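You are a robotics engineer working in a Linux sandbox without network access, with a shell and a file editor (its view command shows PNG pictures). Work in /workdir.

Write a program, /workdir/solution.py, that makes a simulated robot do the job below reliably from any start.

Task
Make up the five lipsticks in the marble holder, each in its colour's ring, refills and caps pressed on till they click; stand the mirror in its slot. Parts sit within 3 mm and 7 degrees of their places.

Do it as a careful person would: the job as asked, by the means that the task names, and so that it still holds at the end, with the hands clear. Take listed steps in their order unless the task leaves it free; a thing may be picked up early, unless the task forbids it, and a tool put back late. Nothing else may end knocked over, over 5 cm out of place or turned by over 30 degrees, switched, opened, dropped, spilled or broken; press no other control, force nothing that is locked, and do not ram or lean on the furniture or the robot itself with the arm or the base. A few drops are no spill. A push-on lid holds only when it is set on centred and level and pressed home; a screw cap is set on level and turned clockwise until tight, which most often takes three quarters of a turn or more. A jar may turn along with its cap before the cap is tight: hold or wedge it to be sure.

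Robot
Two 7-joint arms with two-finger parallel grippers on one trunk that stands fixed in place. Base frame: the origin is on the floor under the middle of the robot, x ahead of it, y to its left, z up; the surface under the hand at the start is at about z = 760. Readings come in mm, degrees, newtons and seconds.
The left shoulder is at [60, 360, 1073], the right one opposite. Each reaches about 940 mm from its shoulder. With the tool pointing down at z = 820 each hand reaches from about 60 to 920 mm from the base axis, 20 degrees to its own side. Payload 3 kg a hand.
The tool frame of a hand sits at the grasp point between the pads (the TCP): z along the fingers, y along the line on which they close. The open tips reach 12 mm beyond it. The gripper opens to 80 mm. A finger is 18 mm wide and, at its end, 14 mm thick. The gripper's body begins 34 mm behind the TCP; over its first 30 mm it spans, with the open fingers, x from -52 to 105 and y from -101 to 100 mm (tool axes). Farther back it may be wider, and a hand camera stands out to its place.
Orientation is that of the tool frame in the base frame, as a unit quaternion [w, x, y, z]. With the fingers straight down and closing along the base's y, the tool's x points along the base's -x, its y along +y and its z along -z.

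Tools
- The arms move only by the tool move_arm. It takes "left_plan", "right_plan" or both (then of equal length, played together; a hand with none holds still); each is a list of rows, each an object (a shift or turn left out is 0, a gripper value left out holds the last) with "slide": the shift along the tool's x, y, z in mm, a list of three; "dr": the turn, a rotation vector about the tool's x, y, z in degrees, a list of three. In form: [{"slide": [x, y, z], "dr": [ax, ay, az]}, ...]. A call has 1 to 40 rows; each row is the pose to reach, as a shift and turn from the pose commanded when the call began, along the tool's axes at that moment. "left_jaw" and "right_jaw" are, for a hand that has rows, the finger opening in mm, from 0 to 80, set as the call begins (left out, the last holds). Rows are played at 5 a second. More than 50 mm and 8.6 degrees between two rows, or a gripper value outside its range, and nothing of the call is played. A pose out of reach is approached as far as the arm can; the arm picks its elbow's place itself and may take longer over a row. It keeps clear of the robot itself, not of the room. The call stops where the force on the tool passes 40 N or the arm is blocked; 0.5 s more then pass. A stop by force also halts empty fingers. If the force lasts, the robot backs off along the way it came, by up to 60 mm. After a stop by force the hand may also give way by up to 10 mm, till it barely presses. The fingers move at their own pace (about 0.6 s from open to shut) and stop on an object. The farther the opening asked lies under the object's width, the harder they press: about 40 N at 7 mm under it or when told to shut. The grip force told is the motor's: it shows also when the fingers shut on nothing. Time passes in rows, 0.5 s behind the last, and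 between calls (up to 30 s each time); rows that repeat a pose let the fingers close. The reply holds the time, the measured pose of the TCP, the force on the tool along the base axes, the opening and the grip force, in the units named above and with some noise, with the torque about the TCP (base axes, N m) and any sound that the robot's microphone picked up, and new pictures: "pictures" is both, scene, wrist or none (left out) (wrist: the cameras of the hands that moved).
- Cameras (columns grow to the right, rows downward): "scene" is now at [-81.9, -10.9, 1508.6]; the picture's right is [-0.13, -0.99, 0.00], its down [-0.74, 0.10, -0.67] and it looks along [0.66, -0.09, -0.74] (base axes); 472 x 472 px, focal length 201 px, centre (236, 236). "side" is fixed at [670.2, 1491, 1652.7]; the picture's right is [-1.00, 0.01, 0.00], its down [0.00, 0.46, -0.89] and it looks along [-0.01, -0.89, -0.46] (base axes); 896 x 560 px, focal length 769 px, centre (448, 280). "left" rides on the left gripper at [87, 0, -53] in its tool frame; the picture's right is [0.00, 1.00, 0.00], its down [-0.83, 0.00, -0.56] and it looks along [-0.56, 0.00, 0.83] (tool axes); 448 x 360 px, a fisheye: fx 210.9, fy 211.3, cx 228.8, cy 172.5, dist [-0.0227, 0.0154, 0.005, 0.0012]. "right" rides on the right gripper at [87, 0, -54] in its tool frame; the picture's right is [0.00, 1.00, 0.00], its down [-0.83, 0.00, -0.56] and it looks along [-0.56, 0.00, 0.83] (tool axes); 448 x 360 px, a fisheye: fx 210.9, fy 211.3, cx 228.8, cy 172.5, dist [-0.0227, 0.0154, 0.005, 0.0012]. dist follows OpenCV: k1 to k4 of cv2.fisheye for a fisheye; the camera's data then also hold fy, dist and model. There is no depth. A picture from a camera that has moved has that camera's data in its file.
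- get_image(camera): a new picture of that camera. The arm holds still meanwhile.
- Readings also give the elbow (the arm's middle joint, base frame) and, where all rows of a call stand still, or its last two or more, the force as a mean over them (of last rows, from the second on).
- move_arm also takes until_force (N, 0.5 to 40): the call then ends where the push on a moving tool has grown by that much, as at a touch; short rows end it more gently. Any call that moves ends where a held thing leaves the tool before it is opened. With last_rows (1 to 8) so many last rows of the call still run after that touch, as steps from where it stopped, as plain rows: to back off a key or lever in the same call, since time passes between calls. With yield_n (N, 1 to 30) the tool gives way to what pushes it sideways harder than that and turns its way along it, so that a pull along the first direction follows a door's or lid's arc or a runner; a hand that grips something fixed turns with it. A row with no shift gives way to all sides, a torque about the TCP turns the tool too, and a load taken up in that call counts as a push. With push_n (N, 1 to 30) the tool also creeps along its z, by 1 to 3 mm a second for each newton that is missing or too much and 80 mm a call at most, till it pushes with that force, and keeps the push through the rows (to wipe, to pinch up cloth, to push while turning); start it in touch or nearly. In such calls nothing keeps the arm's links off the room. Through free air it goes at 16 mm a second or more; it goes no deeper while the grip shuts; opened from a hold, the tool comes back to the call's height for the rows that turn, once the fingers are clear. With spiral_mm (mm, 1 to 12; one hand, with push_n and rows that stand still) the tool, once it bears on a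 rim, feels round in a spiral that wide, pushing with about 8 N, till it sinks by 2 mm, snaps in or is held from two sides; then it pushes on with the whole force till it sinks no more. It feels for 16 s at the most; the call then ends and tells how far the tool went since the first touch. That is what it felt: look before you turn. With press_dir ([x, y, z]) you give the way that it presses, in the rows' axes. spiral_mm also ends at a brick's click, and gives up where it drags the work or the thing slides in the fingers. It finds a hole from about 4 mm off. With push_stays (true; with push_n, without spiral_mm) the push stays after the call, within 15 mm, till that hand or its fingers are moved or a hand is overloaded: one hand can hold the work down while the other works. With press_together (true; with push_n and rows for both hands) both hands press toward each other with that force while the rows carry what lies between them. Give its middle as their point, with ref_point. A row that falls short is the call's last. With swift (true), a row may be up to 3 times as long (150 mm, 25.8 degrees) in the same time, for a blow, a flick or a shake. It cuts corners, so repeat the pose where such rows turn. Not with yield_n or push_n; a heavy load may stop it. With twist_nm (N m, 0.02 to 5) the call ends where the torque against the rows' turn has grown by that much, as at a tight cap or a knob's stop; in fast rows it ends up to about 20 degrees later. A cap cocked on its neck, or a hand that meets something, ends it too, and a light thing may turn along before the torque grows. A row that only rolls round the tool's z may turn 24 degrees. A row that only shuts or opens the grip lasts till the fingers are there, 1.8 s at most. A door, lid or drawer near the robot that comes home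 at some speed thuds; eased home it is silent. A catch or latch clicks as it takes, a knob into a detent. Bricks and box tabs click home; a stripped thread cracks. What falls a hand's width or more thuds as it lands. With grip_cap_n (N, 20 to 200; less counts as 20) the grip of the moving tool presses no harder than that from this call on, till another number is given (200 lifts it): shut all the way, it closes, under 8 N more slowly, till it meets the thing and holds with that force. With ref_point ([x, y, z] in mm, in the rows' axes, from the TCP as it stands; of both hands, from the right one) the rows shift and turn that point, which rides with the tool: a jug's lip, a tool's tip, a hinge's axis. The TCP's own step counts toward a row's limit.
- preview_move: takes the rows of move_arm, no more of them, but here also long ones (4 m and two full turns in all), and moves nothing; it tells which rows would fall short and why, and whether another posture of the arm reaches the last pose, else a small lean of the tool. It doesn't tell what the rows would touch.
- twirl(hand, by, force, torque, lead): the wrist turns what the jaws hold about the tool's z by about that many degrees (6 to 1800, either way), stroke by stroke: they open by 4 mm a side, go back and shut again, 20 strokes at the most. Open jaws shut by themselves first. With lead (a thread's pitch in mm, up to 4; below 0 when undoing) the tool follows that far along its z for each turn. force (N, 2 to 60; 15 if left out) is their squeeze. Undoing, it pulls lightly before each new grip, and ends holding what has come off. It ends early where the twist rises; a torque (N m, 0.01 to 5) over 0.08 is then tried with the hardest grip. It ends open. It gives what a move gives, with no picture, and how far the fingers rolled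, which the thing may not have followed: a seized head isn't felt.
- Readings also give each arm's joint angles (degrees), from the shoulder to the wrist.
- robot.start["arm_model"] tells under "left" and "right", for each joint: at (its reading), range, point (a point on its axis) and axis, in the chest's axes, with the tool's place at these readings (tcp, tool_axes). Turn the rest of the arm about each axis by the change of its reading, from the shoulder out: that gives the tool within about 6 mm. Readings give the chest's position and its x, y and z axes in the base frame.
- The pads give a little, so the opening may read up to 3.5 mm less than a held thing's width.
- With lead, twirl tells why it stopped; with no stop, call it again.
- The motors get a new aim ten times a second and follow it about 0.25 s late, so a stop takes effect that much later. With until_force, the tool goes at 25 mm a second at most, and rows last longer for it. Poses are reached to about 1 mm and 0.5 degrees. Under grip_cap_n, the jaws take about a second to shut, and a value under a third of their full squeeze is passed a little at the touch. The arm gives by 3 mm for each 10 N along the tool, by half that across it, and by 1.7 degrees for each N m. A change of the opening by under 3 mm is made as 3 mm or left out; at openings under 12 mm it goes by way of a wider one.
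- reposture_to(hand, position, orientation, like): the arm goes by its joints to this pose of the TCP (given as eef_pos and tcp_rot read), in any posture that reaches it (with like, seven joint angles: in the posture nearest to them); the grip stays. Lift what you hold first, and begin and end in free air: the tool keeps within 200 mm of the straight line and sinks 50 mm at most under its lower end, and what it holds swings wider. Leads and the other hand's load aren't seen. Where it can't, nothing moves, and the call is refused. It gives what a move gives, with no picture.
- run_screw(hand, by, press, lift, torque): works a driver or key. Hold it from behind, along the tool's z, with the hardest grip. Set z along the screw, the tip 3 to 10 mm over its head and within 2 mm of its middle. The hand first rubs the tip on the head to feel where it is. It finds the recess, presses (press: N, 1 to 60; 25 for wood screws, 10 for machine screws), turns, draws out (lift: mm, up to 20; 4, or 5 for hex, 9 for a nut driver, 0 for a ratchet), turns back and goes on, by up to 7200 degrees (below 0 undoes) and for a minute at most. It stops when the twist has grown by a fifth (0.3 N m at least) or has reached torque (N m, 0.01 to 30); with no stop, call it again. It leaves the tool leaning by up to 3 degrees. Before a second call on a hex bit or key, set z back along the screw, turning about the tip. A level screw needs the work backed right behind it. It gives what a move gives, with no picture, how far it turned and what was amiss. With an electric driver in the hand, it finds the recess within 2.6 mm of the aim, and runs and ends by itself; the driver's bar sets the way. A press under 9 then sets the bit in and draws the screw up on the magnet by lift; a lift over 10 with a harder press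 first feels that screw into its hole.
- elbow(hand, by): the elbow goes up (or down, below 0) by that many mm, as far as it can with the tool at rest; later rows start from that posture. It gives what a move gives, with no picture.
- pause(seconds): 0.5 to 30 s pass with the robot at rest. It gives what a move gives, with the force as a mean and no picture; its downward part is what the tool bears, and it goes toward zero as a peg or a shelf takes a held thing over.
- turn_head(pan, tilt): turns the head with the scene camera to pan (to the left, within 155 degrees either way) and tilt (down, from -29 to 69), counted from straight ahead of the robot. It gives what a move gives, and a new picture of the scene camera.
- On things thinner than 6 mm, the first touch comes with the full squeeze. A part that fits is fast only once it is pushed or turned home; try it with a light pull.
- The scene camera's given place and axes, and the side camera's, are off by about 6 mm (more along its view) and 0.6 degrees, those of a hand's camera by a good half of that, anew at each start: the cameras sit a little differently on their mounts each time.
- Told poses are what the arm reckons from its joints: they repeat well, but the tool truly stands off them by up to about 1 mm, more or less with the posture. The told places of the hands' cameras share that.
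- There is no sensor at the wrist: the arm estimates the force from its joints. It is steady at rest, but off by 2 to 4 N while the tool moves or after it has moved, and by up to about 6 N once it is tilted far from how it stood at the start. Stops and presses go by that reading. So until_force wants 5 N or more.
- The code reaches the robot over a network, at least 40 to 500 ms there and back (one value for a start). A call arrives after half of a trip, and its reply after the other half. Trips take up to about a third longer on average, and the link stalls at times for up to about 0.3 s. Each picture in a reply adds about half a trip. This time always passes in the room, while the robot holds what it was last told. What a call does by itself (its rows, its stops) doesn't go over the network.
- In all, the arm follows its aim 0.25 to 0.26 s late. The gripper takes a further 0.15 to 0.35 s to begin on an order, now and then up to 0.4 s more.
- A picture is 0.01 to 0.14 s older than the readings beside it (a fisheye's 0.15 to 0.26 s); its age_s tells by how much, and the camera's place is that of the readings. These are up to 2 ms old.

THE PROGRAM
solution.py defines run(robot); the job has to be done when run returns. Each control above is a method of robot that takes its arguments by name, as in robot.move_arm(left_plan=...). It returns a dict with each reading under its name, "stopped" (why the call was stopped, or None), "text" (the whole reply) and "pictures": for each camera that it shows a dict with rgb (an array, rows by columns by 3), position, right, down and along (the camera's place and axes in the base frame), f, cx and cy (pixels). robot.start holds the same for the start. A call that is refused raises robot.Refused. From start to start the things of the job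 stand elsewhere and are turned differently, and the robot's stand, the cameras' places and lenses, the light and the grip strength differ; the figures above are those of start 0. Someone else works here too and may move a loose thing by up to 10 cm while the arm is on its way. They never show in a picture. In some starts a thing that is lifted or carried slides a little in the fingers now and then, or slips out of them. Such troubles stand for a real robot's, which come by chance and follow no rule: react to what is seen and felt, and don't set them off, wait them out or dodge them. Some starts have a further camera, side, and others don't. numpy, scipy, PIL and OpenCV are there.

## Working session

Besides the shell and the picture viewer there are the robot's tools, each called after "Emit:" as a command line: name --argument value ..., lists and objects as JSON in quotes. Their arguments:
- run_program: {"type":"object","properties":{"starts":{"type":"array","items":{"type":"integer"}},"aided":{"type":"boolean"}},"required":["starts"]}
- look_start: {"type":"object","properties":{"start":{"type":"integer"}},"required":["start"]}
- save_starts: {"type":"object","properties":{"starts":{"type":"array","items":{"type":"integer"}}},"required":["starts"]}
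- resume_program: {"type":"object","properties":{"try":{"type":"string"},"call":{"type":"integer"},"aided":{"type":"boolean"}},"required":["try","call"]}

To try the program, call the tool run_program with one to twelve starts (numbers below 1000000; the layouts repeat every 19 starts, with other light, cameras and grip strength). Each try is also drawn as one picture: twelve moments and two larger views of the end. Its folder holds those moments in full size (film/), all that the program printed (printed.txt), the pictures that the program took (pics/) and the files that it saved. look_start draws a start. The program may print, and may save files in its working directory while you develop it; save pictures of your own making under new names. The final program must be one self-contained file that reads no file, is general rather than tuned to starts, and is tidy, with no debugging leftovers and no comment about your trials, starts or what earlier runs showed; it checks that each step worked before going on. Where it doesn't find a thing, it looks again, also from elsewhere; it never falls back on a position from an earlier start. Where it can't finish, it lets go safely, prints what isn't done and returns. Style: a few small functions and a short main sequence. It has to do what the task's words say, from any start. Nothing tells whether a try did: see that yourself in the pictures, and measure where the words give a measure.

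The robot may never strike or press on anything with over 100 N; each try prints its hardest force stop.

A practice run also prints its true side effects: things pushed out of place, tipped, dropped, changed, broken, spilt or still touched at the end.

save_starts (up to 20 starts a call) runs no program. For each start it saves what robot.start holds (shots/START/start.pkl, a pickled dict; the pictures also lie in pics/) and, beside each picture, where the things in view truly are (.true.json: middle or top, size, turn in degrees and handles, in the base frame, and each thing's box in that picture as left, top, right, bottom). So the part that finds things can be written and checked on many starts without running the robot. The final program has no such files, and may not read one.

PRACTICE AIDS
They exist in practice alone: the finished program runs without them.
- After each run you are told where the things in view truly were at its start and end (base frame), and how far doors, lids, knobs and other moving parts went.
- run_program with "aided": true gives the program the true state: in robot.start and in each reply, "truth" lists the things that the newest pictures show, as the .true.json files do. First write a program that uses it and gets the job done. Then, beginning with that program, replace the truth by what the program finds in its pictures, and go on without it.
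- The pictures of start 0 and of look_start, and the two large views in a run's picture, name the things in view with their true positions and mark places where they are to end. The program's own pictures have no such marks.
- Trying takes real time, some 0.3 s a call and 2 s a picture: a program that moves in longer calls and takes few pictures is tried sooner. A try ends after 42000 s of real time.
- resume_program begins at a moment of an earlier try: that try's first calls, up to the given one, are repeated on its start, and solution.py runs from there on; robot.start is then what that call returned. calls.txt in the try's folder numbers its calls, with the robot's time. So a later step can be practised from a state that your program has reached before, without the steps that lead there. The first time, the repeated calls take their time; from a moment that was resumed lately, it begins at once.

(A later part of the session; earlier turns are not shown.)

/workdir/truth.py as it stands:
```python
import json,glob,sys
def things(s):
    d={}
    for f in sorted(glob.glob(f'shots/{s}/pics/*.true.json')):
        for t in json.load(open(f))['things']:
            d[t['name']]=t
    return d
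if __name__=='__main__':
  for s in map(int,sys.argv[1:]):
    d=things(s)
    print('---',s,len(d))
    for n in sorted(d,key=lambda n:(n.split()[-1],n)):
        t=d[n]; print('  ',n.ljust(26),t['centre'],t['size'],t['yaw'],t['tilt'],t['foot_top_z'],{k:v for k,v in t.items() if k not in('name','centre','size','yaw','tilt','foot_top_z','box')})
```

View /workdir/runs/002_start1/pics/000_side.png

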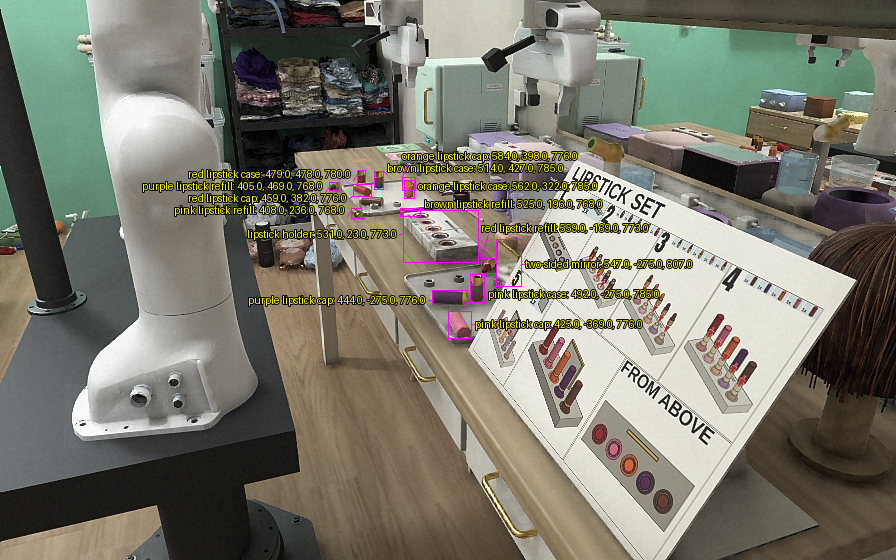

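```bash
cd /workdir && mkdir -p v && python3 -c "
from PIL import Image
im=Image.open('shots/1/pics/000_side.png').crop((330,140,870,560)).resize((1620,1260),Image.LANCZOS); im.save('v/a.png')
ims=[Image.open(f'shots/{s}/pics/000_side.png').resize((448,280)) for s in range(19)]
W=Image.new('RGB',(448*4,280*5))
for i,m in enumerate(ims): W.paste(m,((i%4)*448,(i//4)*280))
W.save('v/b.png')
"; python3 truth.py 6 7 8 9 10 11 12 13 14 15 16 17 18 | cut -c1-100 | sed 's/\.0//g; s/ lipstick//; s/  */ /g'
```

```text
--- 6 16
 orange cap [563, 118, 776] [22, 22, 54] 136 90 [765, 787] {}
 pink cap [520, -383, 776] [22, 22, 54] -7 90 [761, 791] {}
 purple cap [571, -409, 776] [22, 22, 54] -62 90 [765, 787] {}
 red cap [666, 114, 771] [22, 22, 54] -80 90 [760, 782] {}
 brown case [513, 211, 785] [22, 22, 41] -19 0 [765, 806] {}
 orange case [522, 146, 785] [22, 22, 41] 175 0 [765, 806] {}
 pink case [643, -328, 785] [22, 22, 41] 59 0 [765, 806] {}
 purple case [638, -475, 785] [22, 22, 41] -28 0 [765, 806] {}
 red case [659, 330, 780] [22, 22, 41] -137 0 [760, 801] {}
 holder [584, -103, 773] [235, 85, 26] -73 0 [760, 786] {}
 two-sided mirror [639, -405, 807] [80, 5, 85] -83 0 [765, 850] {}
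 brown refill [501, 57, 773] [16, 16, 46] -89 90 [763, 783] {}
 orange refill [576, -304, 773] [16, 16, 46] -83 90 [763, 783] {}
 pink refill [592, 69, 773] [16, 16, 46] 51 90 [762, 784] {}
 purple refill [616, 211, 773] [16, 16, 46] 44 90 [763, 783] {}
 red refill [455, -508, 768] [16, 16, 46] 163 90 [758, 778] {}
--- 7 16
 orange cap [400, 387, 776] [22, 22, 54] -114 90 [765, 787] {}
 pink cap [583, -170, 771] [22, 22, 54] 87 90 [760, 782] {}
 purple cap [413, -336, 776] [22, 22, 54] -113 90 [765, 787] {}
 red cap [590, 494, 771] [22, 22, 54] 28 90 [759, 783] {}
 brown case [517, 336, 785] [22, 22, 41] -94 0 [765, 806] {}
 orange case [417, 307, 785] [22, 22, 41] -171 0 [765, 806] {}
 pink case [467, -313, 785] [22, 22, 41] 134 0 [765, 806] {}
 purple case [501, -366, 785] [22, 22, 41] -23 0 [765, 806] {}
 red case [401, 446, 785] [22, 22, 41] 77 0 [765, 806] {}
 holder [452, 42, 773] [235, 85, 26] -87 0 [760, 786] {}
 two-sided mirror [518, -280, 807] [80, 5, 85] -90 0 [765, 850] {}
 brown refill [493, 261, 773] [16, 16, 46] 115 90 [763, 783] {}
 orange refill [413, -141, 768] [16, 16, 46] -109 90 [758, 778] {}
 pink refill [541, 381, 773] [16, 16, 46] -10 90 [763, 783] {}
 purple refill [433, 483, 768] [16, 16, 46] 73 90 [758, 778] {}
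 red refill [510, -200, 773] [16, 16, 46] 24 90 [763, 783] {}
--- 8 16
 orange cap [486, 139, 776] [22, 22, 54] 57 90 [765, 787] {}
 pink cap [459, -523, 776] [22, 22, 54] 171 90 [765, 787] {}
 purple cap [458, -325, 776] [22, 22, 54] -154 90 [765, 787] {}
 red cap [436, 76, 776] [22, 22, 54] -97 90 [761, 791] {}
 brown case [389, 228, 785] [22, 22, 41] 172 0 [765, 806] {}
 orange case [389, 146, 785] [22, 22, 41] -35 0 [765, 806] {}
 pink case [546, -529, 785] [22, 22, 41] 29 0 [765, 806] {}
 purple case [486, -406, 785] [22, 22, 41] 89 0 [765, 806] {}
 red case [493, 326, 780] [22, 22, 41] -133 0 [760, 801] {}
 holder [485, -89, 773] [235, 85, 26] 98 0 [760, 786] {}
 two-sided mirror [529, -423, 807] [80, 5, 85] -91 0 [765, 850] {}
 brown refill [448, 131, 773] [16, 16, 46] 31 90 [762, 784] {}
 orange refill [357, -524, 768] [16, 16, 46] 83 90 [760, 776] {}
 pink refill [414, 276, 773] [16, 16, 46] -35 90 [763, 783] {}
 purple refill [517, 82, 788] [16, 16, 46] -47 0 [765, 811] {}
 red refill [489, -443, 773] [16, 16, 46] -22 90 [763, 783] {}
--- 9 16
 orange cap [696, 264, 776] [22, 22, 54] 9 90 [765, 787] {}
 pink cap [674, -250, 776] [22, 22, 54] -18 90 [765, 787] {}
 purple cap [669, -313, 776] [22, 22, 54] -116 90 [765, 787] {}
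 red cap [613, 384, 771] [22, 22, 54] 86 90 [756, 786] {}
 brown case [789, 322, 785] [22, 22, 41] -33 0 [765, 806] {}
 orange case [695, 208, 785] [22, 22, 41] 60 0 [765, 806] {}
 pink case [722, -311, 785] [22, 22, 41] -1 0 [765, 806] {}
 purple case [660, -457, 785] [22, 22, 41] -62 0 [765, 806] {}
 red case [764, 102, 780] [22, 22, 41] 42 0 [760, 801] {}
 holder [688, -59, 773] [235, 85, 26] -78 0 [760, 786] {}
 two-sided mirror [773, -349, 807] [80, 5, 85] -89 0 [765, 850] {}
 brown refill [818, 116, 768] [16, 16, 46] 3 90 [760, 776] {}
 orange refill [610, -426, 768] [16, 16, 46] 70 90 [760, 776] {}
 pink refill [605, 242, 768] [16, 16, 46] 154 90 [757, 779] {}
 purple refill [678, 313, 773] [16, 16, 46] -73 90 [765, 781] {}
 red refill [694, -388, 773] [16, 16, 46] 52 90 [763, 783] {}
--- 10 16
 orange cap [535, 136, 776] [22, 22, 54] 150 90 [765, 787] {}
 pink cap [454, -322, 776] [22, 22, 54] -180 90 [765, 787] {}
 purple cap [549, -352, 776] [22, 22, 54] -127 90 [761, 792] {}
 red cap [585, 97, 776] [22, 22, 54] -86 90 [765, 787] {}
 brown case [438, 143, 785] [22, 22, 41] -169 0 [765, 806] {}
 orange case [634, 244, 778] [22, 22, 41] -152 63 [758, 799] {}
 pink case [497, -293, 780] [22, 22, 41] 1 0 [760, 801] {}
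 purple case [486, -482, 785] [22, 22, 41] 145 0 [765, 806] {}
 red case [518, 299, 785] [22, 22, 41] 165 0 [765, 806] {}
 holder [515, -104, 773] [235, 85, 26] -102 0 [760, 786] {}
 two-sided mirror [568, -430, 807] [80, 5, 85] -90 0 [765, 850] {}
 brown refill [524, 236, 773] [16, 16, 46] 107 90 [763, 783] {}
 orange refill [407, -471, 768] [16, 16, 46] 164 90 [758, 778] {}
 pink refill [583, 154, 773] [16, 16, 46] -163 90 [763, 783] {}
 purple refill [500, 183, 773] [16, 16, 46] 165 90 [763, 783] {}
 red refill [533, -441, 773] [16, 16, 46] 38 90 [763, 783] {}
--- 11 16
 orange cap [713, 292, 776] [22, 22, 54] -165 90 [765, 787] {}
 pink cap [633, -429, 776] [22, 22, 54] 163 90 [765, 787] {}
 purple cap [774, -386, 771] [22, 22, 54] -68 90 [760, 782] {}
 red cap [607, 324, 776] [22, 22, 54] -79 90 [765, 787] {}
 brown case [620, 408, 785] [22, 22, 41] -96 0 [765, 806] {}
 orange case [722, 246, 785] [22, 22, 41] -93 0 [765, 806] {}
 pink case [640, -386, 785] [22, 22, 41] -40 0 [765, 806] {}
 purple case [606, -192, 780] [22, 22, 41] 161 0 [760, 801] {}
 red case [699, 342, 785] [22, 22, 41] -36 0 [765, 806] {}
 holder [646, -35, 773] [235, 85, 26] 89 0 [760, 786] {}
 two-sided mirror [718, -330, 807] [80, 5, 85] -90 0 [765, 850] {}
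 brown refill [583, 263, 773] [16, 16, 46] -18 90 [763, 783] {}
 orange refill [688, -274, 773] [16, 16, 46] 17 90 [763, 783] {}
 pink refill [584, 361, 773] [16, 16, 46] -3 90 [763, 783] {}
 purple refill [760, 162, 768] [16, 16, 46] 121 90 [758, 778] {}
 red refill [596, -336, 773] [16, 16, 46] -20 90 [763, 783] {}
--- 12 16
 orange cap [674, 184, 771] [22, 22, 54] 70 90 [760, 782] {}
 pink cap [518, -305, 776] [22, 22, 54] -5 90 [765, 787] {}
 purple cap [652, -403, 776] [22, 22, 54] -85 90 [765, 787] {}
 red cap [503, 335, 776] [22, 22, 54] -136 90 [765, 787] {}
 brown case [594, 254, 785] [22, 22, 41] -10 0 [765, 806] {}
 orange case [550, 334, 785] [22, 22, 41] 87 0 [765, 806] {}
 pink case [560, -262, 785] [22, 22, 41] 94 0 [765, 806] {}
 purple case [581, -326, 785] [22, 22, 41] -143 0 [765, 806] {}
 red case [563, 428, 780] [22, 22, 41] 135 0 [760, 801] {}
 holder [518, -34, 773] [235, 85, 26] -58 0 [760, 786] {}
 two-sided mirror [624, -316, 807] [80, 5, 85] -85 0 [765, 850] {}
 brown refill [606, 182, 773] [16, 16, 46] 158 90 [765, 781] {}
 orange refill [500, -367, 773] [16, 16, 46] -2 90 [763, 783] {}
 pink refill [670, 342, 768] [16, 16, 46] -19 90 [758, 778] {}
 purple refill [458, 411, 768] [16, 16, 46] -156 90 [758, 778] {}
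 red refill [589, -219, 773] [16, 16, 46] -77 90 [763, 783] {}
--- 13 16
 orange cap [472, 269, 776] [22, 22, 54] -10 90 [765, 787] {}
 pink cap [437, -371, 776] [22, 22, 54] -105 90 [764, 789] {}
 purple cap [502, -210, 776] [22, 22, 54] -145 90 [761, 791] {}
 red cap [518, 370, 792] [22, 22, 54] -90 0 [765, 819] {}
 brown case [447, 360, 785] [22, 22, 41] 78 0 [765, 806] {}
 orange case [408, 249, 785] [22, 22, 41] 150 0 [765, 806] {}
 pink case [388, -248, 785] [22, 22, 41] 114 0 [765, 806] {}
 purple case [442, -242, 785] [22, 22, 41] 155 0 [765, 806] {}
 red case [451, 313, 785] [22, 22, 41] -46 0 [765, 806] {}
 holder [449, 65, 773] [235, 85, 26] -11 0 [760, 786] {}
 two-sided mirror [504, -303, 807] [80, 5, 85] -95 0 [765, 850] {}
 brown refill [361, 236, 768] [16, 16, 46] 97 90 [760, 776] {}
 orange refill [574, -323, 768] [16, 16, 46] 32 90 [760, 776] {}
 pink refill [352, 316, 768] [16, 16, 46] 168 90 [757, 780] {}
 purple refill [568, 416, 768] [16, 16, 46] -67 90 [760, 776] {}
 red refill [480, -412, 773] [16, 16, 46] -115 90 [764, 782] {}
--- 14 16
 orange cap [592, 302, 776] [22, 22, 54] -82 90 [765, 787] {}
 pink cap [498, -241, 776] [22, 22, 54] 60 90 [765, 787] {}
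 purple cap [517, -319, 776] [22, 22, 54] -10 90 [765, 787] {}
 red cap [480, 324, 776] [22, 22, 54] 45 90 [765, 787] {}
 brown case [570, 257, 785] [22, 22, 41] 140 0 [765, 806] {}
 orange case [483, 381, 785] [22, 22, 41] 49 0 [765, 806] {}
 pink case [577, -380, 785] [22, 22, 41] -72 0 [765, 806] {}
 purple case [564, -141, 780] [22, 22, 41] -173 0 [760, 801] {}
 red case [412, 478, 780] [22, 22, 41] -109 0 [760, 801] {}
 holder [481, 63, 773] [235, 85, 26] 83 0 [760, 786] {}
 two-sided mirror [568, -280, 807] [80, 5, 85] -90 0 [765, 850] {}
 brown refill [543, 352, 773] [16, 16, 46] 26 90 [765, 781] {}
 orange refill [450, -217, 773] [16, 16, 46] 42 90 [765, 782] {}
 pink refill [550, 463, 788] [16, 16, 46] -15 0 [765, 811] {}
 purple refill [571, 387, 773] [16, 16, 46] 171 90 [765, 781] {}
 red refill [536, -372, 773] [16, 16, 46] -9 90 [763, 783] {}
--- 15 16
 orange cap [511, 204, 771] [22, 22, 54] -11 90 [756, 787] {}
 pink cap [356, -339, 776] [22, 22, 54] -65 90 [765, 787] {}
 purple cap [469, -384, 776] [22, 22, 54] 66 90 [765, 787] {}
 red cap [445, 342, 776] [22, 22, 54] 146 90 [765, 787] {}
 brown case [371, 384, 785] [22, 22, 41] -178 0 [765, 806] {}
 orange case [432, 291, 785] [22, 22, 41] 91 0 [765, 806] {}
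 pink case [402, -334, 785] [22, 22, 41] 0 0 [765, 806] {}
 purple case [487, -196, 785] [22, 22, 41] -101 0 [765, 806] {}
 red case [345, 125, 771] [22, 22, 41] 178 90 [756, 786] {}
 holder [431, -7, 773] [235, 85, 26] 82 0 [760, 786] {}
 two-sided mirror [464, -297, 807] [80, 5, 85] -94 0 [765, 850] {}
 brown refill [367, 247, 773] [16, 16, 46] 39 90 [765, 781] {}
 orange refill [429, -247, 773] [16, 16, 46] 161 90 [763, 783] {}
 pink refill [319, 433, 768] [16, 16, 46] 94 90 [757, 779] {}
 purple refill [391, 362, 773] [16, 16, 46] 0 90 [765, 781] {}
 red refill [441, -371, 773] [16, 16, 46] 22 90 [763, 783] {}
--- 16 16
 orange cap [639, 271, 776] [22, 22, 54] -168 90 [765, 787] {}
 pink cap [545, -418, 776] [22, 22, 54] 48 90 [765, 787] {}
 purple cap [580, -228, 776] [22, 22, 54] 166 90 [765, 787] {}
 red cap [657, 414, 776] [22, 22, 54] -95 90 [765, 787] {}
 brown case [610, 166, 780] [22, 22, 41] -75 0 [760, 801] {}
 orange case [454, 429, 771] [22, 22, 41] -90 90 [758, 784] {}
 pink case [589, -297, 785] [22, 22, 41] 104 0 [765, 806] {}
 purple case [436, -372, 771] [22, 22, 41] -87 90 [758, 784] {}
 red case [463, 349, 780] [22, 22, 41] 17 0 [760, 801] {}
 holder [569, -15, 773] [235, 85, 26] -79 0 [760, 786] {}
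 two-sided mirror [618, -330, 807] [80, 5, 85] -90 0 [765, 850] {}
 brown refill [527, 377, 773] [16, 16, 46] -170 90 [765, 781] {}
 orange refill [461, -225, 768] [16, 16, 46] -179 90 [758, 778] {}
 pink refill [605, 329, 773] [16, 16, 46] 116 90 [765, 781] {}
 purple refill [619, 417, 773] [16, 16, 46] -37 90 [765, 781] {}
 red refill [642, -446, 788] [16, 16, 46] 137 0 [765, 811] {}
--- 17 16
 orange cap [519, 83, 776] [22, 22, 54] 88 90 [765, 787] {}
 pink cap [473, -379, 776] [22, 22, 54] -122 90 [765, 787] {}
 purple cap [359, -375, 771] [22, 22, 54] -103 90 [760, 782] {}
 red cap [482, 102, 776] [22, 22, 54] 83 90 [765, 787] {}
 brown case [557, 203, 780] [22, 22, 41] -10 0 [760, 801] {}
 orange case [499, 218, 785] [22, 22, 41] 62 0 [765, 806] {}
 pink case [453, -522, 785] [22, 22, 41] 125 0 [765, 806] {}
 purple case [541, -490, 785] [22, 22, 41] 90 0 [765, 806] {}
 red case [511, 327, 780] [22, 22, 41] 2 0 [760, 801] {}
 holder [463, -116, 773] [235, 85, 26] 59 0 [760, 786] {}
 two-sided mirror [528, -418, 807] [80, 5, 85] -85 0 [765, 850] {}
 brown refill [480, 157, 773] [16, 16, 46] 30 90 [765, 781] {}
 orange refill [528, -522, 773] [16, 16, 46] 139 90 [763, 783] {}
 pink refill [566, 311, 768] [16, 16, 46] 173 90 [758, 778] {}
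 purple refill [374, 323, 768] [16, 16, 46] -163 90 [760, 776] {}
 red refill [527, -329, 773] [16, 16, 46] 105 90 [765, 782] {}
--- 18 16
 orange cap [482, 321, 776] [22, 22, 54] -8 90 [765, 787] {}
 pink cap [526, -353, 776] [22, 22, 54] 120 90 [765, 787] {}
 purple cap [445, -473, 776] [22, 22, 54] -25 90 [765, 787] {}
 red cap [462, 43, 771] [22, 22, 54] -166 90 [760, 782] {}
 brown case [356, 52, 780] [22, 22, 41] -32 0 [760, 801] {}
 orange case [411, 198, 785] [22, 22, 41] 50 0 [765, 806] {}
 pink case [390, -327, 785] [22, 22, 41] -39 0 [765, 806] {}
 purple case [358, -493, 780] [22, 22, 41] 6 0 [760, 801] {}
 red case [394, 256, 785] [22, 22, 41] 139 0 [765, 806] {}
 holder [477, -112, 773] [235, 85, 26] 101 0 [760, 786] {}
 two-sided mirror [518, -430, 807] [80, 5, 85] -90 0 [765, 850] {}
 brown refill [342, 261, 768] [16, 16, 46] -127 90 [760, 776] {}
 orange refill [471, -392, 773] [16, 16, 46] -53 90 [763, 783] {}
 pink refill [532, 299, 773] [16, 16, 46] -123 90 [763, 783] {}
 purple refill [526, 132, 773] [16, 16, 46] -166 90 [763, 783] {}
 red refill [566, -368, 768] [16, 16, 46] 180 90 [758, 778] {}
```

View /workdir/v/a.png

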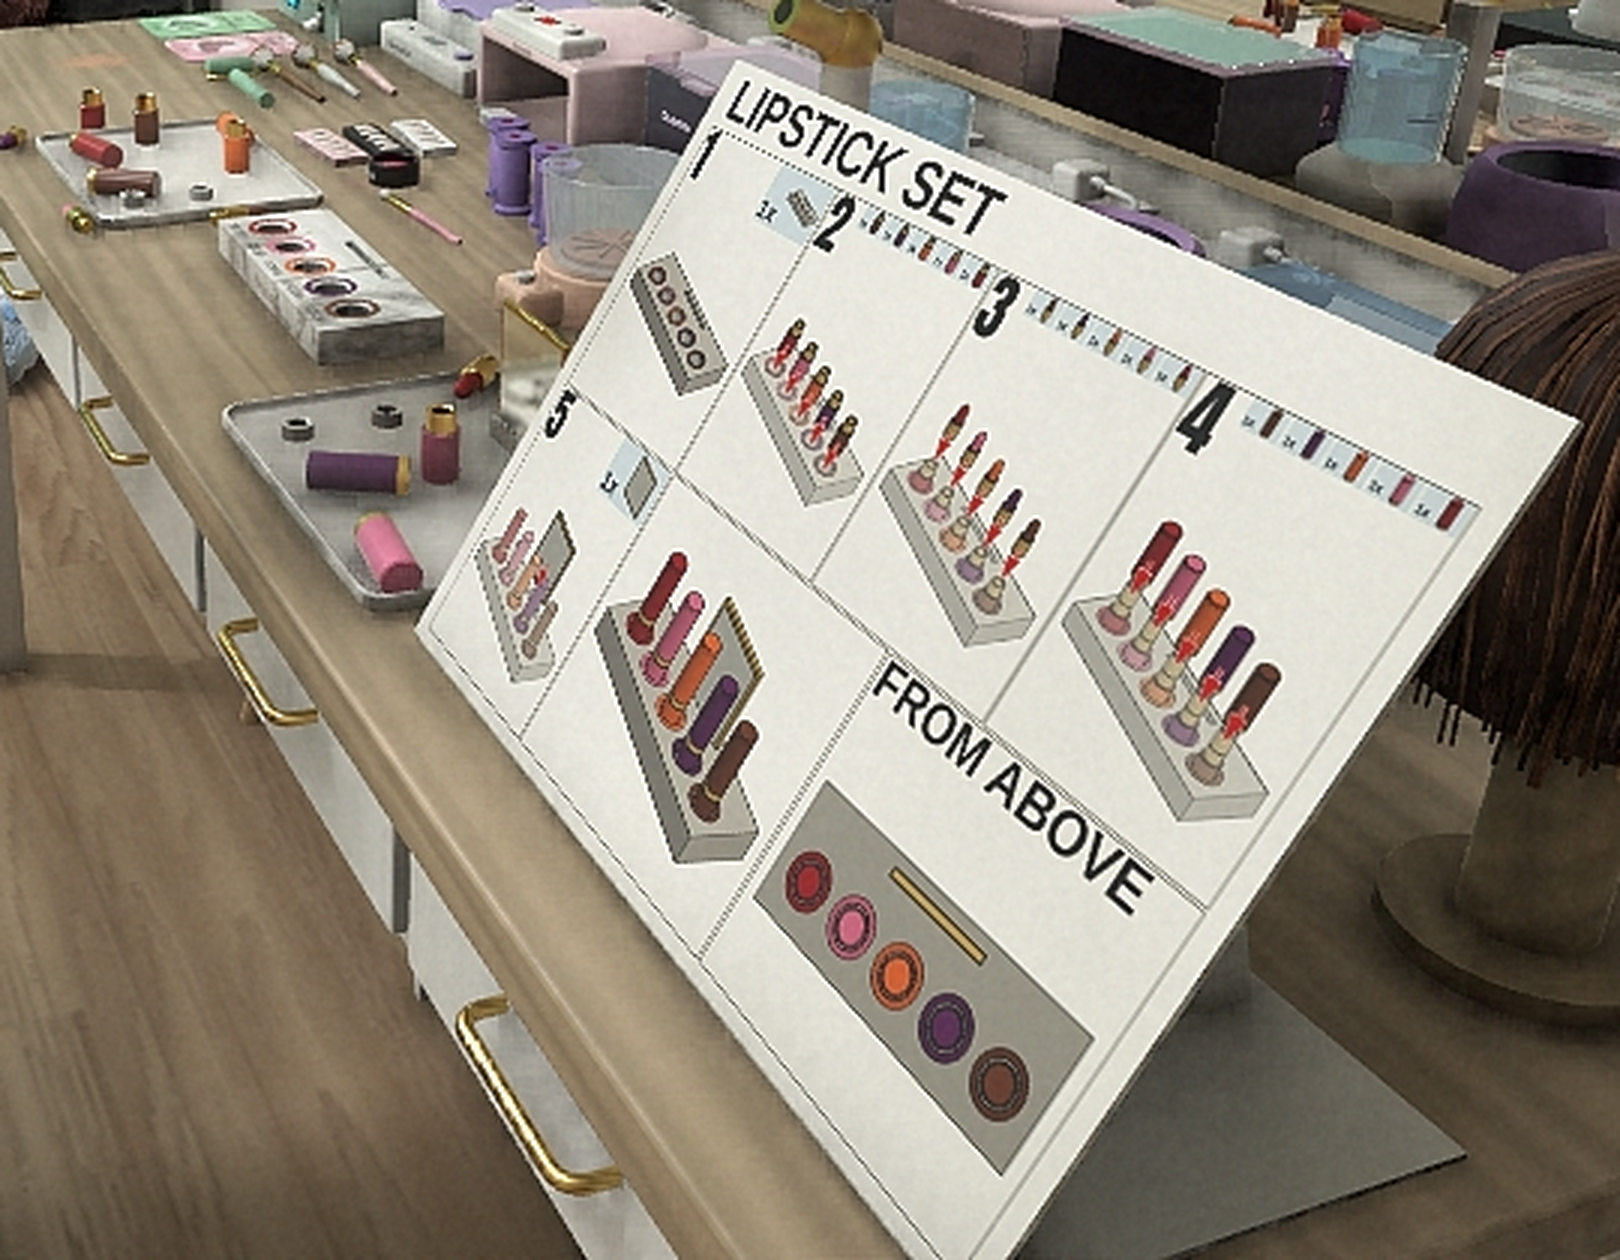

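View /workdir/v/b.png

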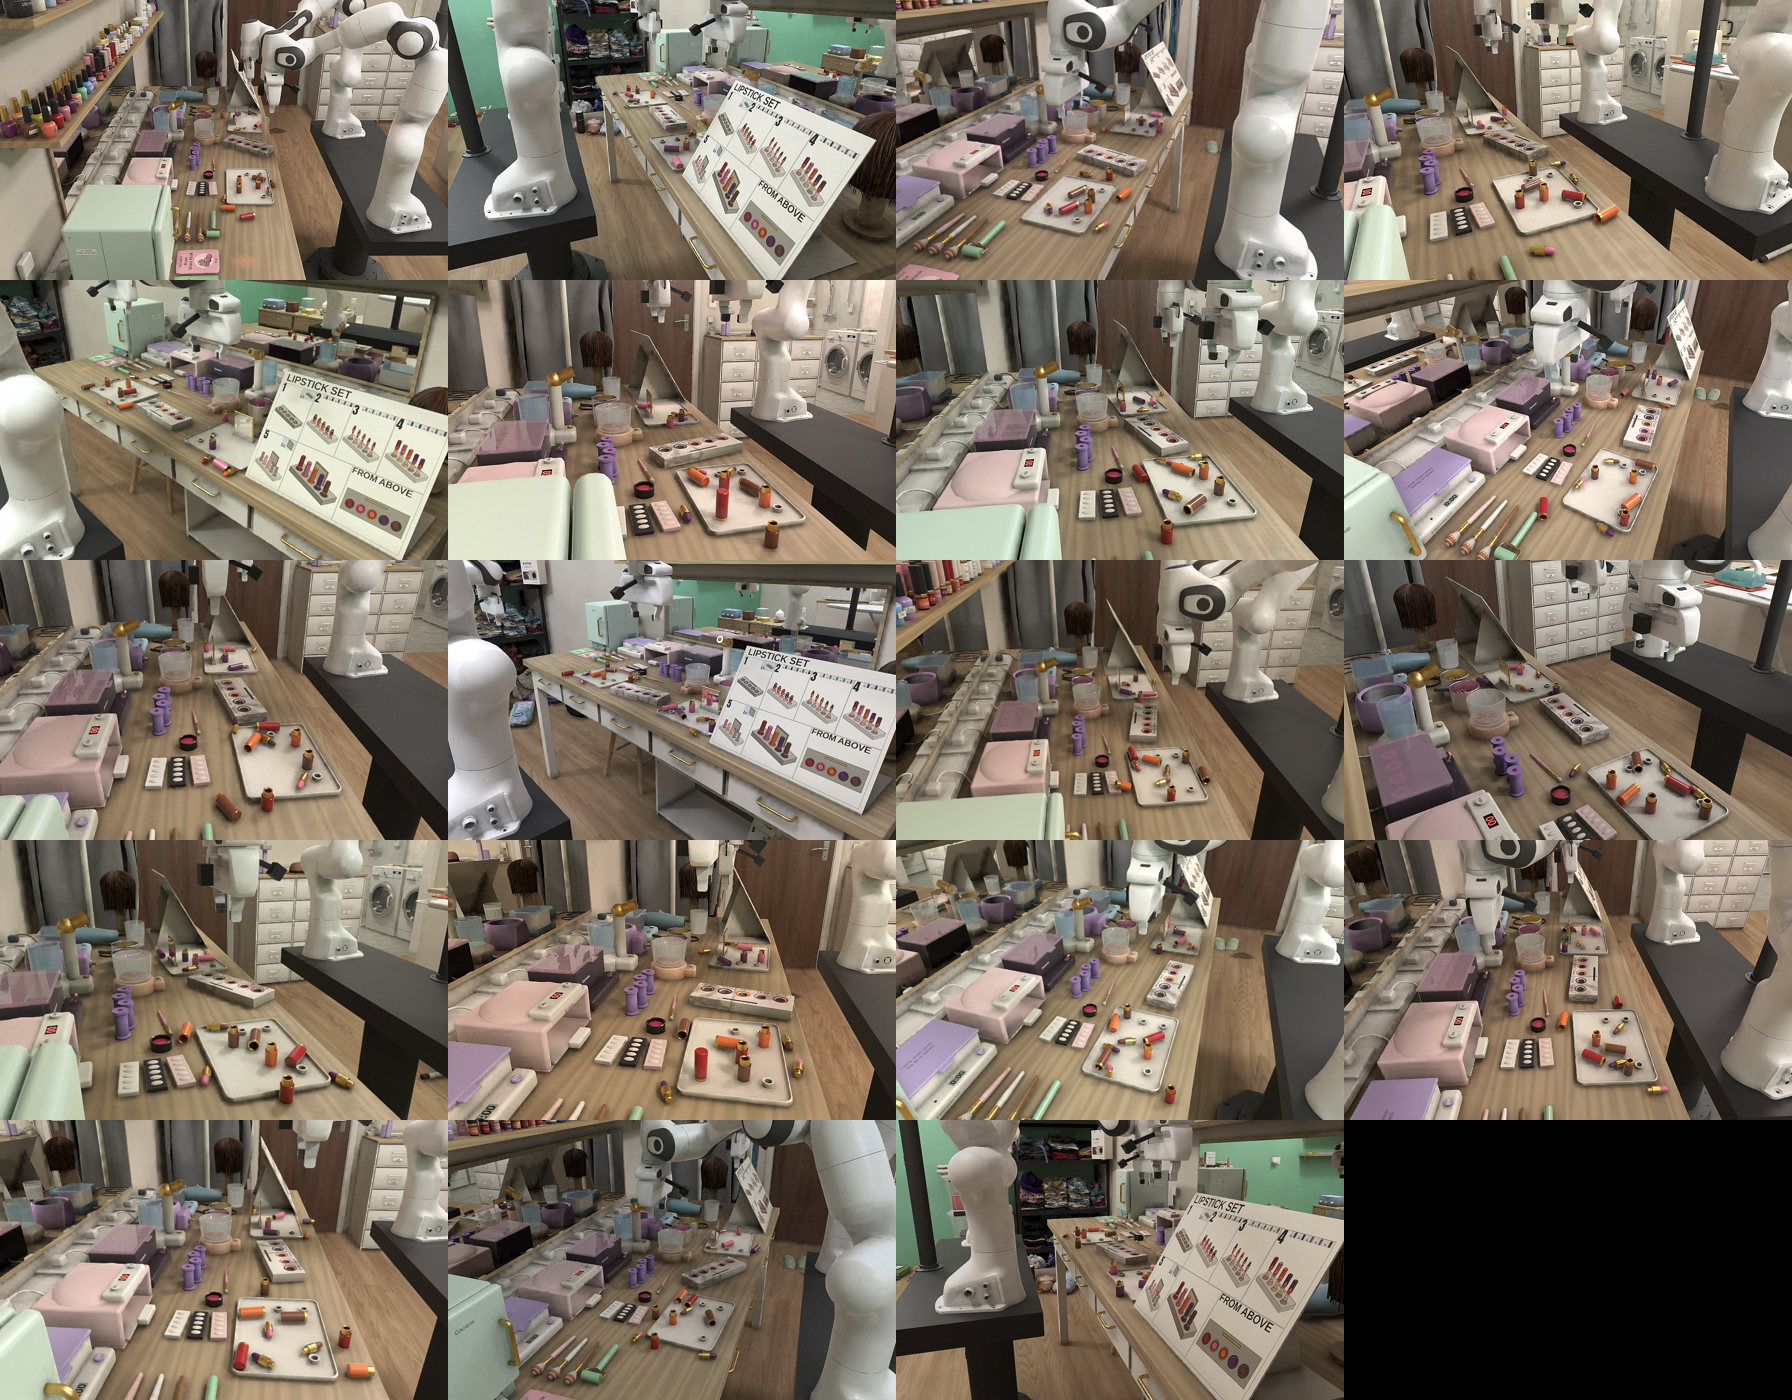

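```bash
cd /workdir && python3 -c "
from PIL import Image
W=Image.new('RGB',(896*2,720*2))
for i,(s,c) in enumerate([(0,'right'),(0,'left'),(5,'right'),(5,'left')]):
    W.paste(Image.open(f'shots/{s}/pics/000_{c}.png').resize((896,720),Image.LANCZOS),((i%2)*896,(i//2)*720))
W.save('v/a.png')
import pickle
for s in range(19):
    d=pickle.load(open(f'shots/{s}/start.pkl','rb'))
    p=d['pictures']
    print(s,d['left_eef_pos'],d['right_eef_pos'],d['left_tcp_rot'],d['head pan, tilt'] if 'head pan, tilt' in d else None,list(p), p['scene']['f'],p['scene']['rgb'].shape,p['left']['f'],p['left']['rgb'].shape,p['left'].get('model'),p['right']['f'],p['right'].get('dist'), d['chest position'])
"
```

```text
0 [478.6, 80.9, 1076.0] [537.1, -336.9, 1038.6] [0.0, 0.0, 1.0, 0.0] [-7.6, 47.9] ['scene', 'right', 'left', 'side'] 201.3 (472, 472, 3) 210.9 (360, 448, 3) fisheye 210.9 [-0.0227  0.0154  0.005   0.0012] [0.0, 0.0, 1073.0]
1 [529.9, 237.0, 1055.0] [620.6, -239.7, 1070.0] [-0.001, 0.001, 1.0, 0.0] None ['scene', 'right', 'left', 'side'] 558.5 (472, 472, 3) 210.9 (360, 448, 3) fisheye 210.9 [-0.0227  0.0154  0.005   0.0012] [0.1, -0.0, 1073.1]
2 [548.2, 255.2, 1021.2] [563.4, -288.5, 1097.8] [0.001, 0.0, 1.0, 0.0] None ['scene', 'right', 'left', 'side'] 432.0 (472, 472, 3) 210.9 (360, 448, 3) fisheye 210.9 [-0.0227  0.0154  0.005   0.0012] [0.2, 0.1, 1073.0]
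3 [407.9, 34.7, 1108.1] [482.4, -350.8, 1055.9] [-0.001, 0.0, 1.0, 0.001] None ['scene', 'right', 'left', 'side'] 648.4 (472, 472, 3) 210.9 (360, 448, 3) fisheye 210.9 [-0.0227  0.0154  0.005   0.0012] [0.0, 0.0, 1073.0]
4 [586.1, 150.6, 1111.2] [522.9, -380.0, 1077.9] [0.0, 0.0, 1.0, 0.0] None ['scene', 'right', 'left', 'side'] 378.0 (472, 472, 3) 210.9 (360, 448, 3) fisheye 210.9 [-0.0227  0.0154  0.005   0.0012] [0.0, -0.0, 1073.0]
5 [406.9, 54.6, 1105.2] [493.7, -341.6, 1093.2] [0.0, 0.0, 1.0, 0.0] None ['scene', 'right', 'left', 'side'] 451.5 (472, 472, 3) 210.9 (360, 448, 3) fisheye 210.9 [-0.0227  0.0154  0.005   0.0012] [-0.0, -0.0, 1073.0]
6 [479.2, 77.4, 1029.0] [484.5, -344.2, 1007.6] [0.001, 0.001, 1.0, 0.0] [-6.8, 36.8] ['scene', 'right', 'left', 'side'] 199.6 (472, 472, 3) 210.9 (360, 448, 3) fisheye 210.9 [-0.0227  0.0154  0.005   0.0012] [-0.1, -0.0, 1072.9]
7 [599.8, 342.5, 1089.7] [628.3, -178.0, 1107.7] [0.0, 0.0, 1.0, 0.0] [4.5, 43.1] ['scene', 'right', 'left', 'side'] 212.0 (472, 472, 3) 210.9 (360, 448, 3) fisheye 210.9 [-0.0227  0.0154  0.005   0.0012] [0.0, 0.0, 1072.9]
8 [557.8, -14.7, 1050.4] [421.7, -468.1, 1055.6] [0.0, -0.002, 1.0, -0.001] None ['scene', 'right', 'left', 'side'] 527.7 (472, 472, 3) 210.9 (360, 448, 3) fisheye 210.9 [-0.0227  0.0154  0.005   0.0012] [-0.2, 0.0, 1073.2]
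9 [401.7, 603.8, 1006.4] [563.0, -265.9, 1107.0] [0.0, 0.0, 1.0, 0.0] None ['scene', 'right', 'left', 'side'] 510.2 (472, 472, 3) 210.9 (360, 448, 3) fisheye 210.9 [-0.0227  0.0154  0.005   0.0012] [0.1, 0.1, 1072.9]
10 [479.1, 71.4, 1018.7] [381.0, -365.3, 1029.4] [-0.001, 0.0, 1.0, 0.001] [-8.7, 55.8] ['scene', 'right', 'left', 'side'] 231.7 (472, 472, 3) 210.9 (360, 448, 3) fisheye 210.9 [-0.0227  0.0154  0.005   0.0012] [-0.0, 0.1, 1072.9]
11 [548.6, 153.3, 1014.4] [461.2, -267.4, 1048.9] [-0.001, 0.001, 1.0, 0.0] [0.1, 33.3] ['scene', 'right', 'left', 'side'] 219.4 (472, 472, 3) 210.9 (360, 448, 3) fisheye 210.9 [-0.0227  0.0154  0.005   0.0012] [-0.1, 0.1, 1072.8]
12 [592.9, 203.7, 1018.8] [461.2, -237.8, 1100.9] [0.0, 0.0, 1.0, 0.0] None ['scene', 'right', 'left', 'side'] 566.9 (472, 472, 3) 210.9 (360, 448, 3) fisheye 210.9 [-0.0227  0.0154  0.005   0.0012] [0.1, -0.1, 1073.0]
13 [538.7, 159.4, 1062.2] [512.0, -255.4, 1006.5] [0.0, 0.0, 1.0, 0.0] [0.0, 46.7] ['scene', 'right', 'left', 'side'] 223.8 (472, 472, 3) 210.9 (360, 448, 3) fisheye 210.9 [-0.0227  0.0154  0.005   0.0012] [-0.1, 0.1, 1073.0]
14 [536.8, 206.6, 1035.5] [521.7, -206.8, 1098.6] [0.0, 0.0, 1.0, 0.0] [4.1, 49.5] ['scene', 'right', 'left', 'side'] 191.7 (472, 472, 3) 210.9 (360, 448, 3) fisheye 210.9 [-0.0227  0.0154  0.005   0.0012] [-0.1, 0.0, 1073.1]
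15 [673.8, 137.3, 1009.5] [466.5, -250.6, 1034.1] [0.0, 0.0, 1.0, 0.0] None ['scene', 'right', 'left', 'side'] 465.2 (472, 472, 3) 210.9 (360, 448, 3) fisheye 210.9 [-0.0227  0.0154  0.005   0.0012] [-0.0, -0.2, 1072.9]
16 [553.5, 253.1, 1097.3] [459.7, -232.9, 1096.3] [-0.001, 0.001, 1.0, 0.0] [0.2, 59.9] ['scene', 'right', 'left', 'side'] 183.5 (472, 472, 3) 210.9 (360, 448, 3) fisheye 210.9 [-0.0227  0.0154  0.005   0.0012] [0.0, 0.2, 1072.9]
17 [633.5, -11.7, 1014.8] [458.9, -440.7, 1095.7] [0.0, 0.0, 1.0, -0.001] [-9.3, 49.5] ['scene', 'right', 'left', 'side'] 180.0 (472, 472, 3) 210.9 (360, 448, 3) fisheye 210.9 [-0.0227  0.0154  0.005   0.0012] [0.1, -0.1, 1072.9]
18 [604.5, -28.1, 1012.5] [475.0, -488.8, 1060.9] [-0.001, 0.0, 1.0, 0.0] None ['scene', 'right', 'left', 'side'] 490.0 (472, 472, 3) 210.9 (360, 448, 3) fisheye 210.9 [-0.0227  0.0154  0.005   0.0012] [-0.0, -0.1, 1073.1]
```

View /workdir/v/a.png

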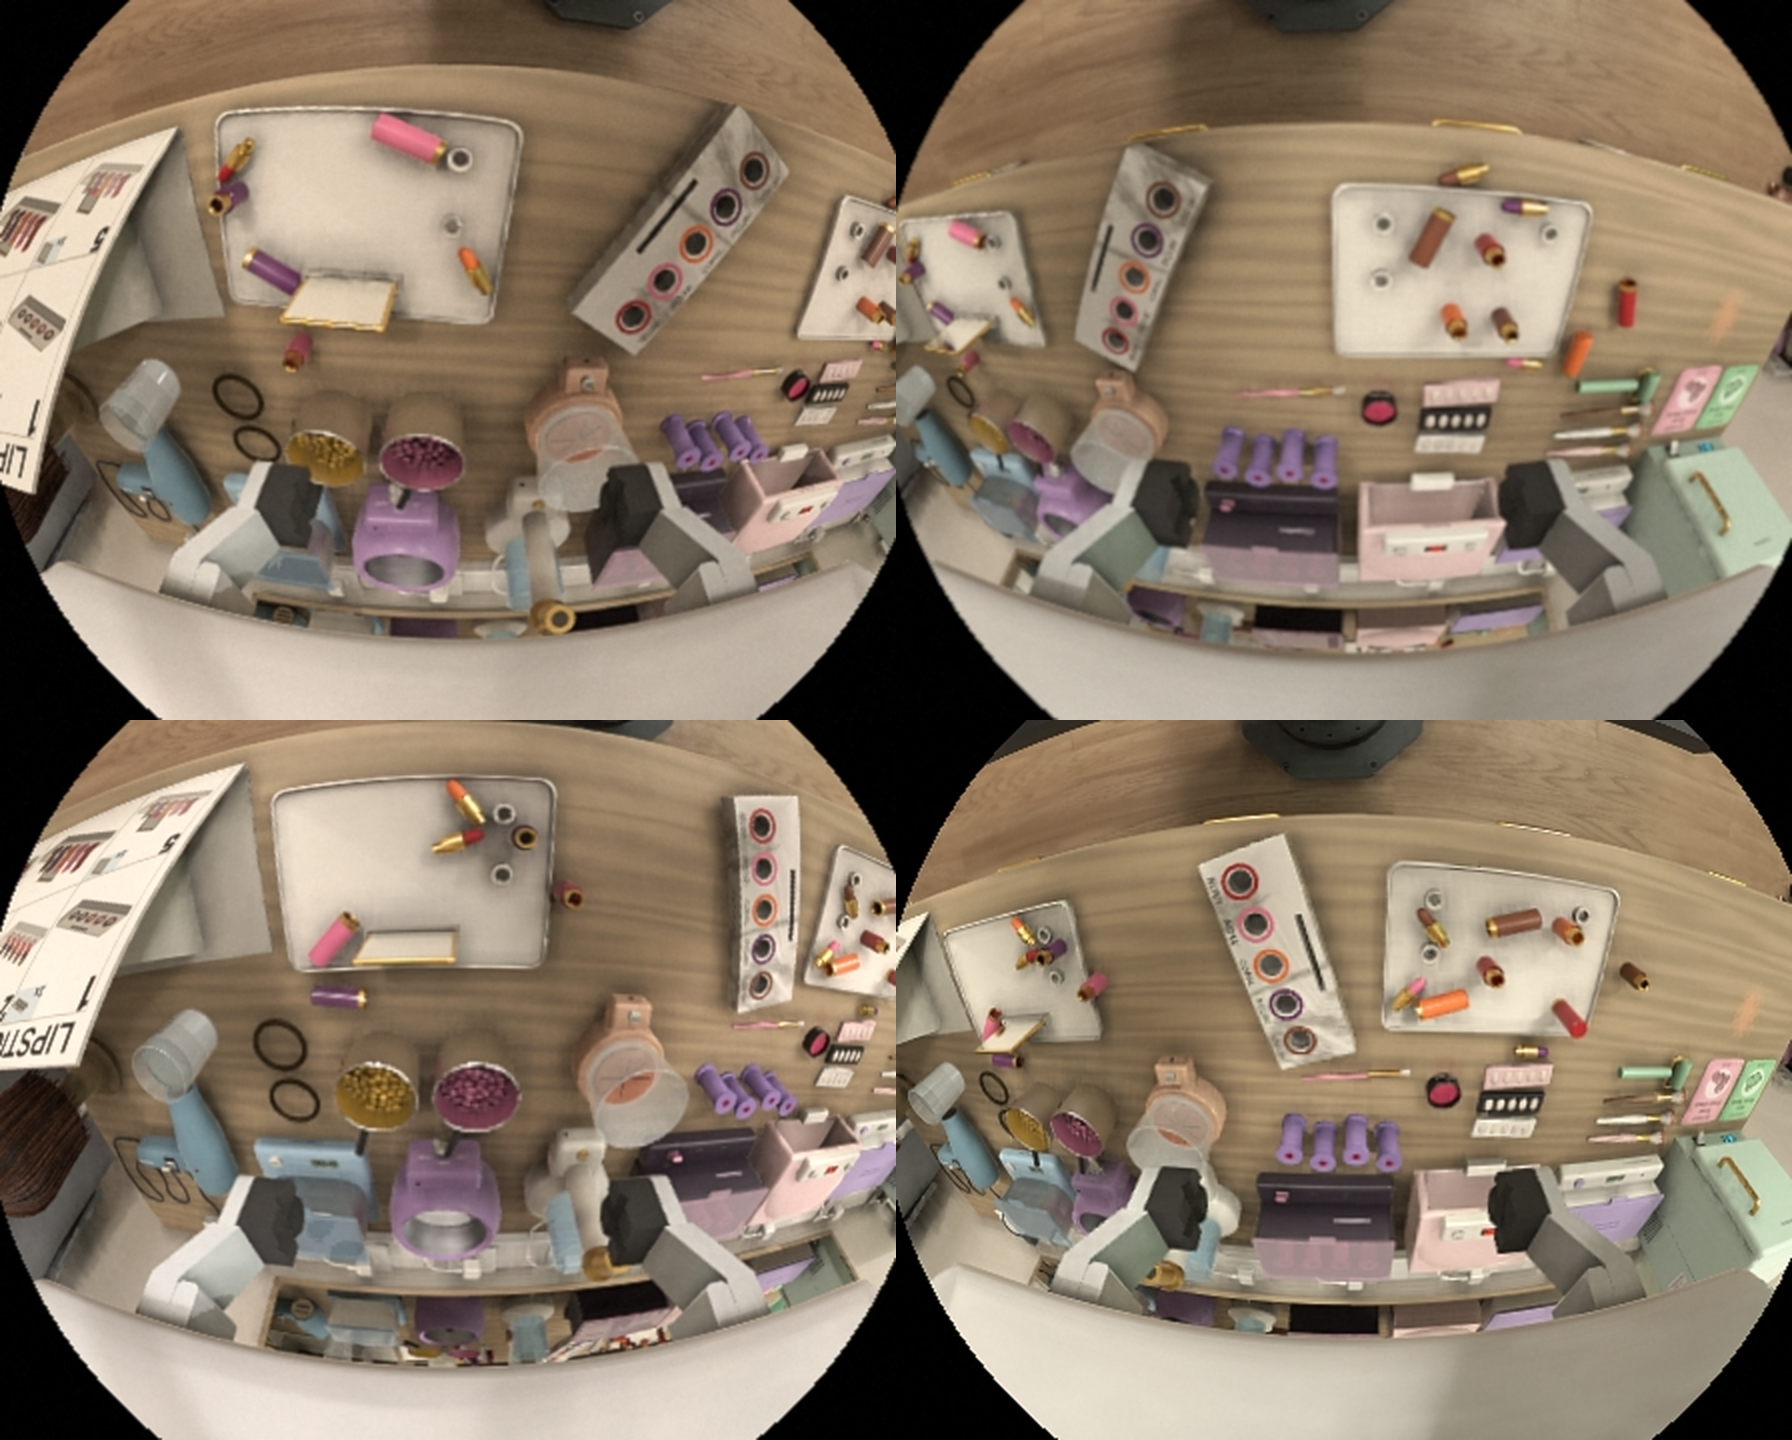

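```bash
cd /workdir && cat > solution.py <<'E'
import numpy as np, os, time, pickle
from scipy.spatial.transform import Rotation as Rot

class Arm:
    def __init__(s, robot, side):
        s.robot, s.side = robot, side
        s.update(robot.start)
    def update(s, r):
        s.r = r
        s.p = np.array(r[s.side+'_eef_pos'], float)
        w,x,y,z = r[s.side+'_tcp_rot']
        s.R = Rot.from_quat([x,y,z,w]).as_matrix()
    def go(s, p, R, jaw=None, **kw):
        d = s.R.T @ (np.array(p,float)-s.p); w = Rot.from_matrix(s.R.T@R).as_rotvec(degrees=True)
        n = int(max(1, np.ceil(np.linalg.norm(d)/40), np.ceil(np.linalg.norm(w)/8)))
        rows=[{'slide':list(d*k/n),'dr':list(w*k/n)} for k in range(1,n+1)]
        a={s.side+'_plan':rows}
        if jaw is not None: a[s.side+'_jaw']=jaw
        r=s.robot.move_arm(**a,**kw); s.update(r)
        print(s.side,'->',np.round(p),'got',s.p,r['stopped'],r['clock'])
        return r
def frame(yaw, tilt=0):
    return Rot.from_euler('z',yaw,degrees=True).as_matrix() @ Rot.from_euler('y',-tilt,degrees=True).as_matrix() @ np.diag([-1.,1,-1])

def run(robot):
    print(os.getcwd(), os.listdir('.'), os.path.exists('/workdir/truth.py'))
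    print([a for a in dir(robot) if not a.startswith('_')])
    L,Rr=Arm(robot,'left'),Arm(robot,'right')
    print(robot.start.get('truth'))
    r=Rr.go([520,-350,880],frame(0),pictures='wrist'); print(r['text'])
    Rr.go([500,-373,820],frame(0),pictures='wrist')
    Rr.go([600,-322,830],frame(0),pictures='wrist')
    Rr.go([590,-322,810],frame(30),pictures='wrist')
    Rr.go([543,-139,900],frame(30),pictures='wrist')
    Rr.go([543,-139,840],frame(55),pictures='wrist')
    Rr.go([543,-139,840],frame(55),jaw=0,pictures='wrist')
    Rr.go([543,-139,840],frame(55),jaw=22,pictures='wrist')
    Rr.go([543,-300,1000],frame(0),jaw=80)
    L.go([560,210,900],frame(0),pictures='wrist')
    L.go([540,207,835],frame(0),pictures='wrist')
    L.go([490,220,835],frame(0),pictures='wrist')
    L.go([490,100,1000],frame(0))
    # look at the other gripper
    L.go([490,100,1000],frame(-90,0))
    r=L.go([490,-20,1040],frame(-90,50),pictures='both'); print(r['text'])
    Rr.go([490,-300,1000],frame(0),jaw=22)
    robot.get_image(camera='left')
    Rr.go([490,-300,1000],frame(90),jaw=22)
    robot.get_image(camera='left')
    robot.get_image(camera='side')
E
```

```text
(no output)
```

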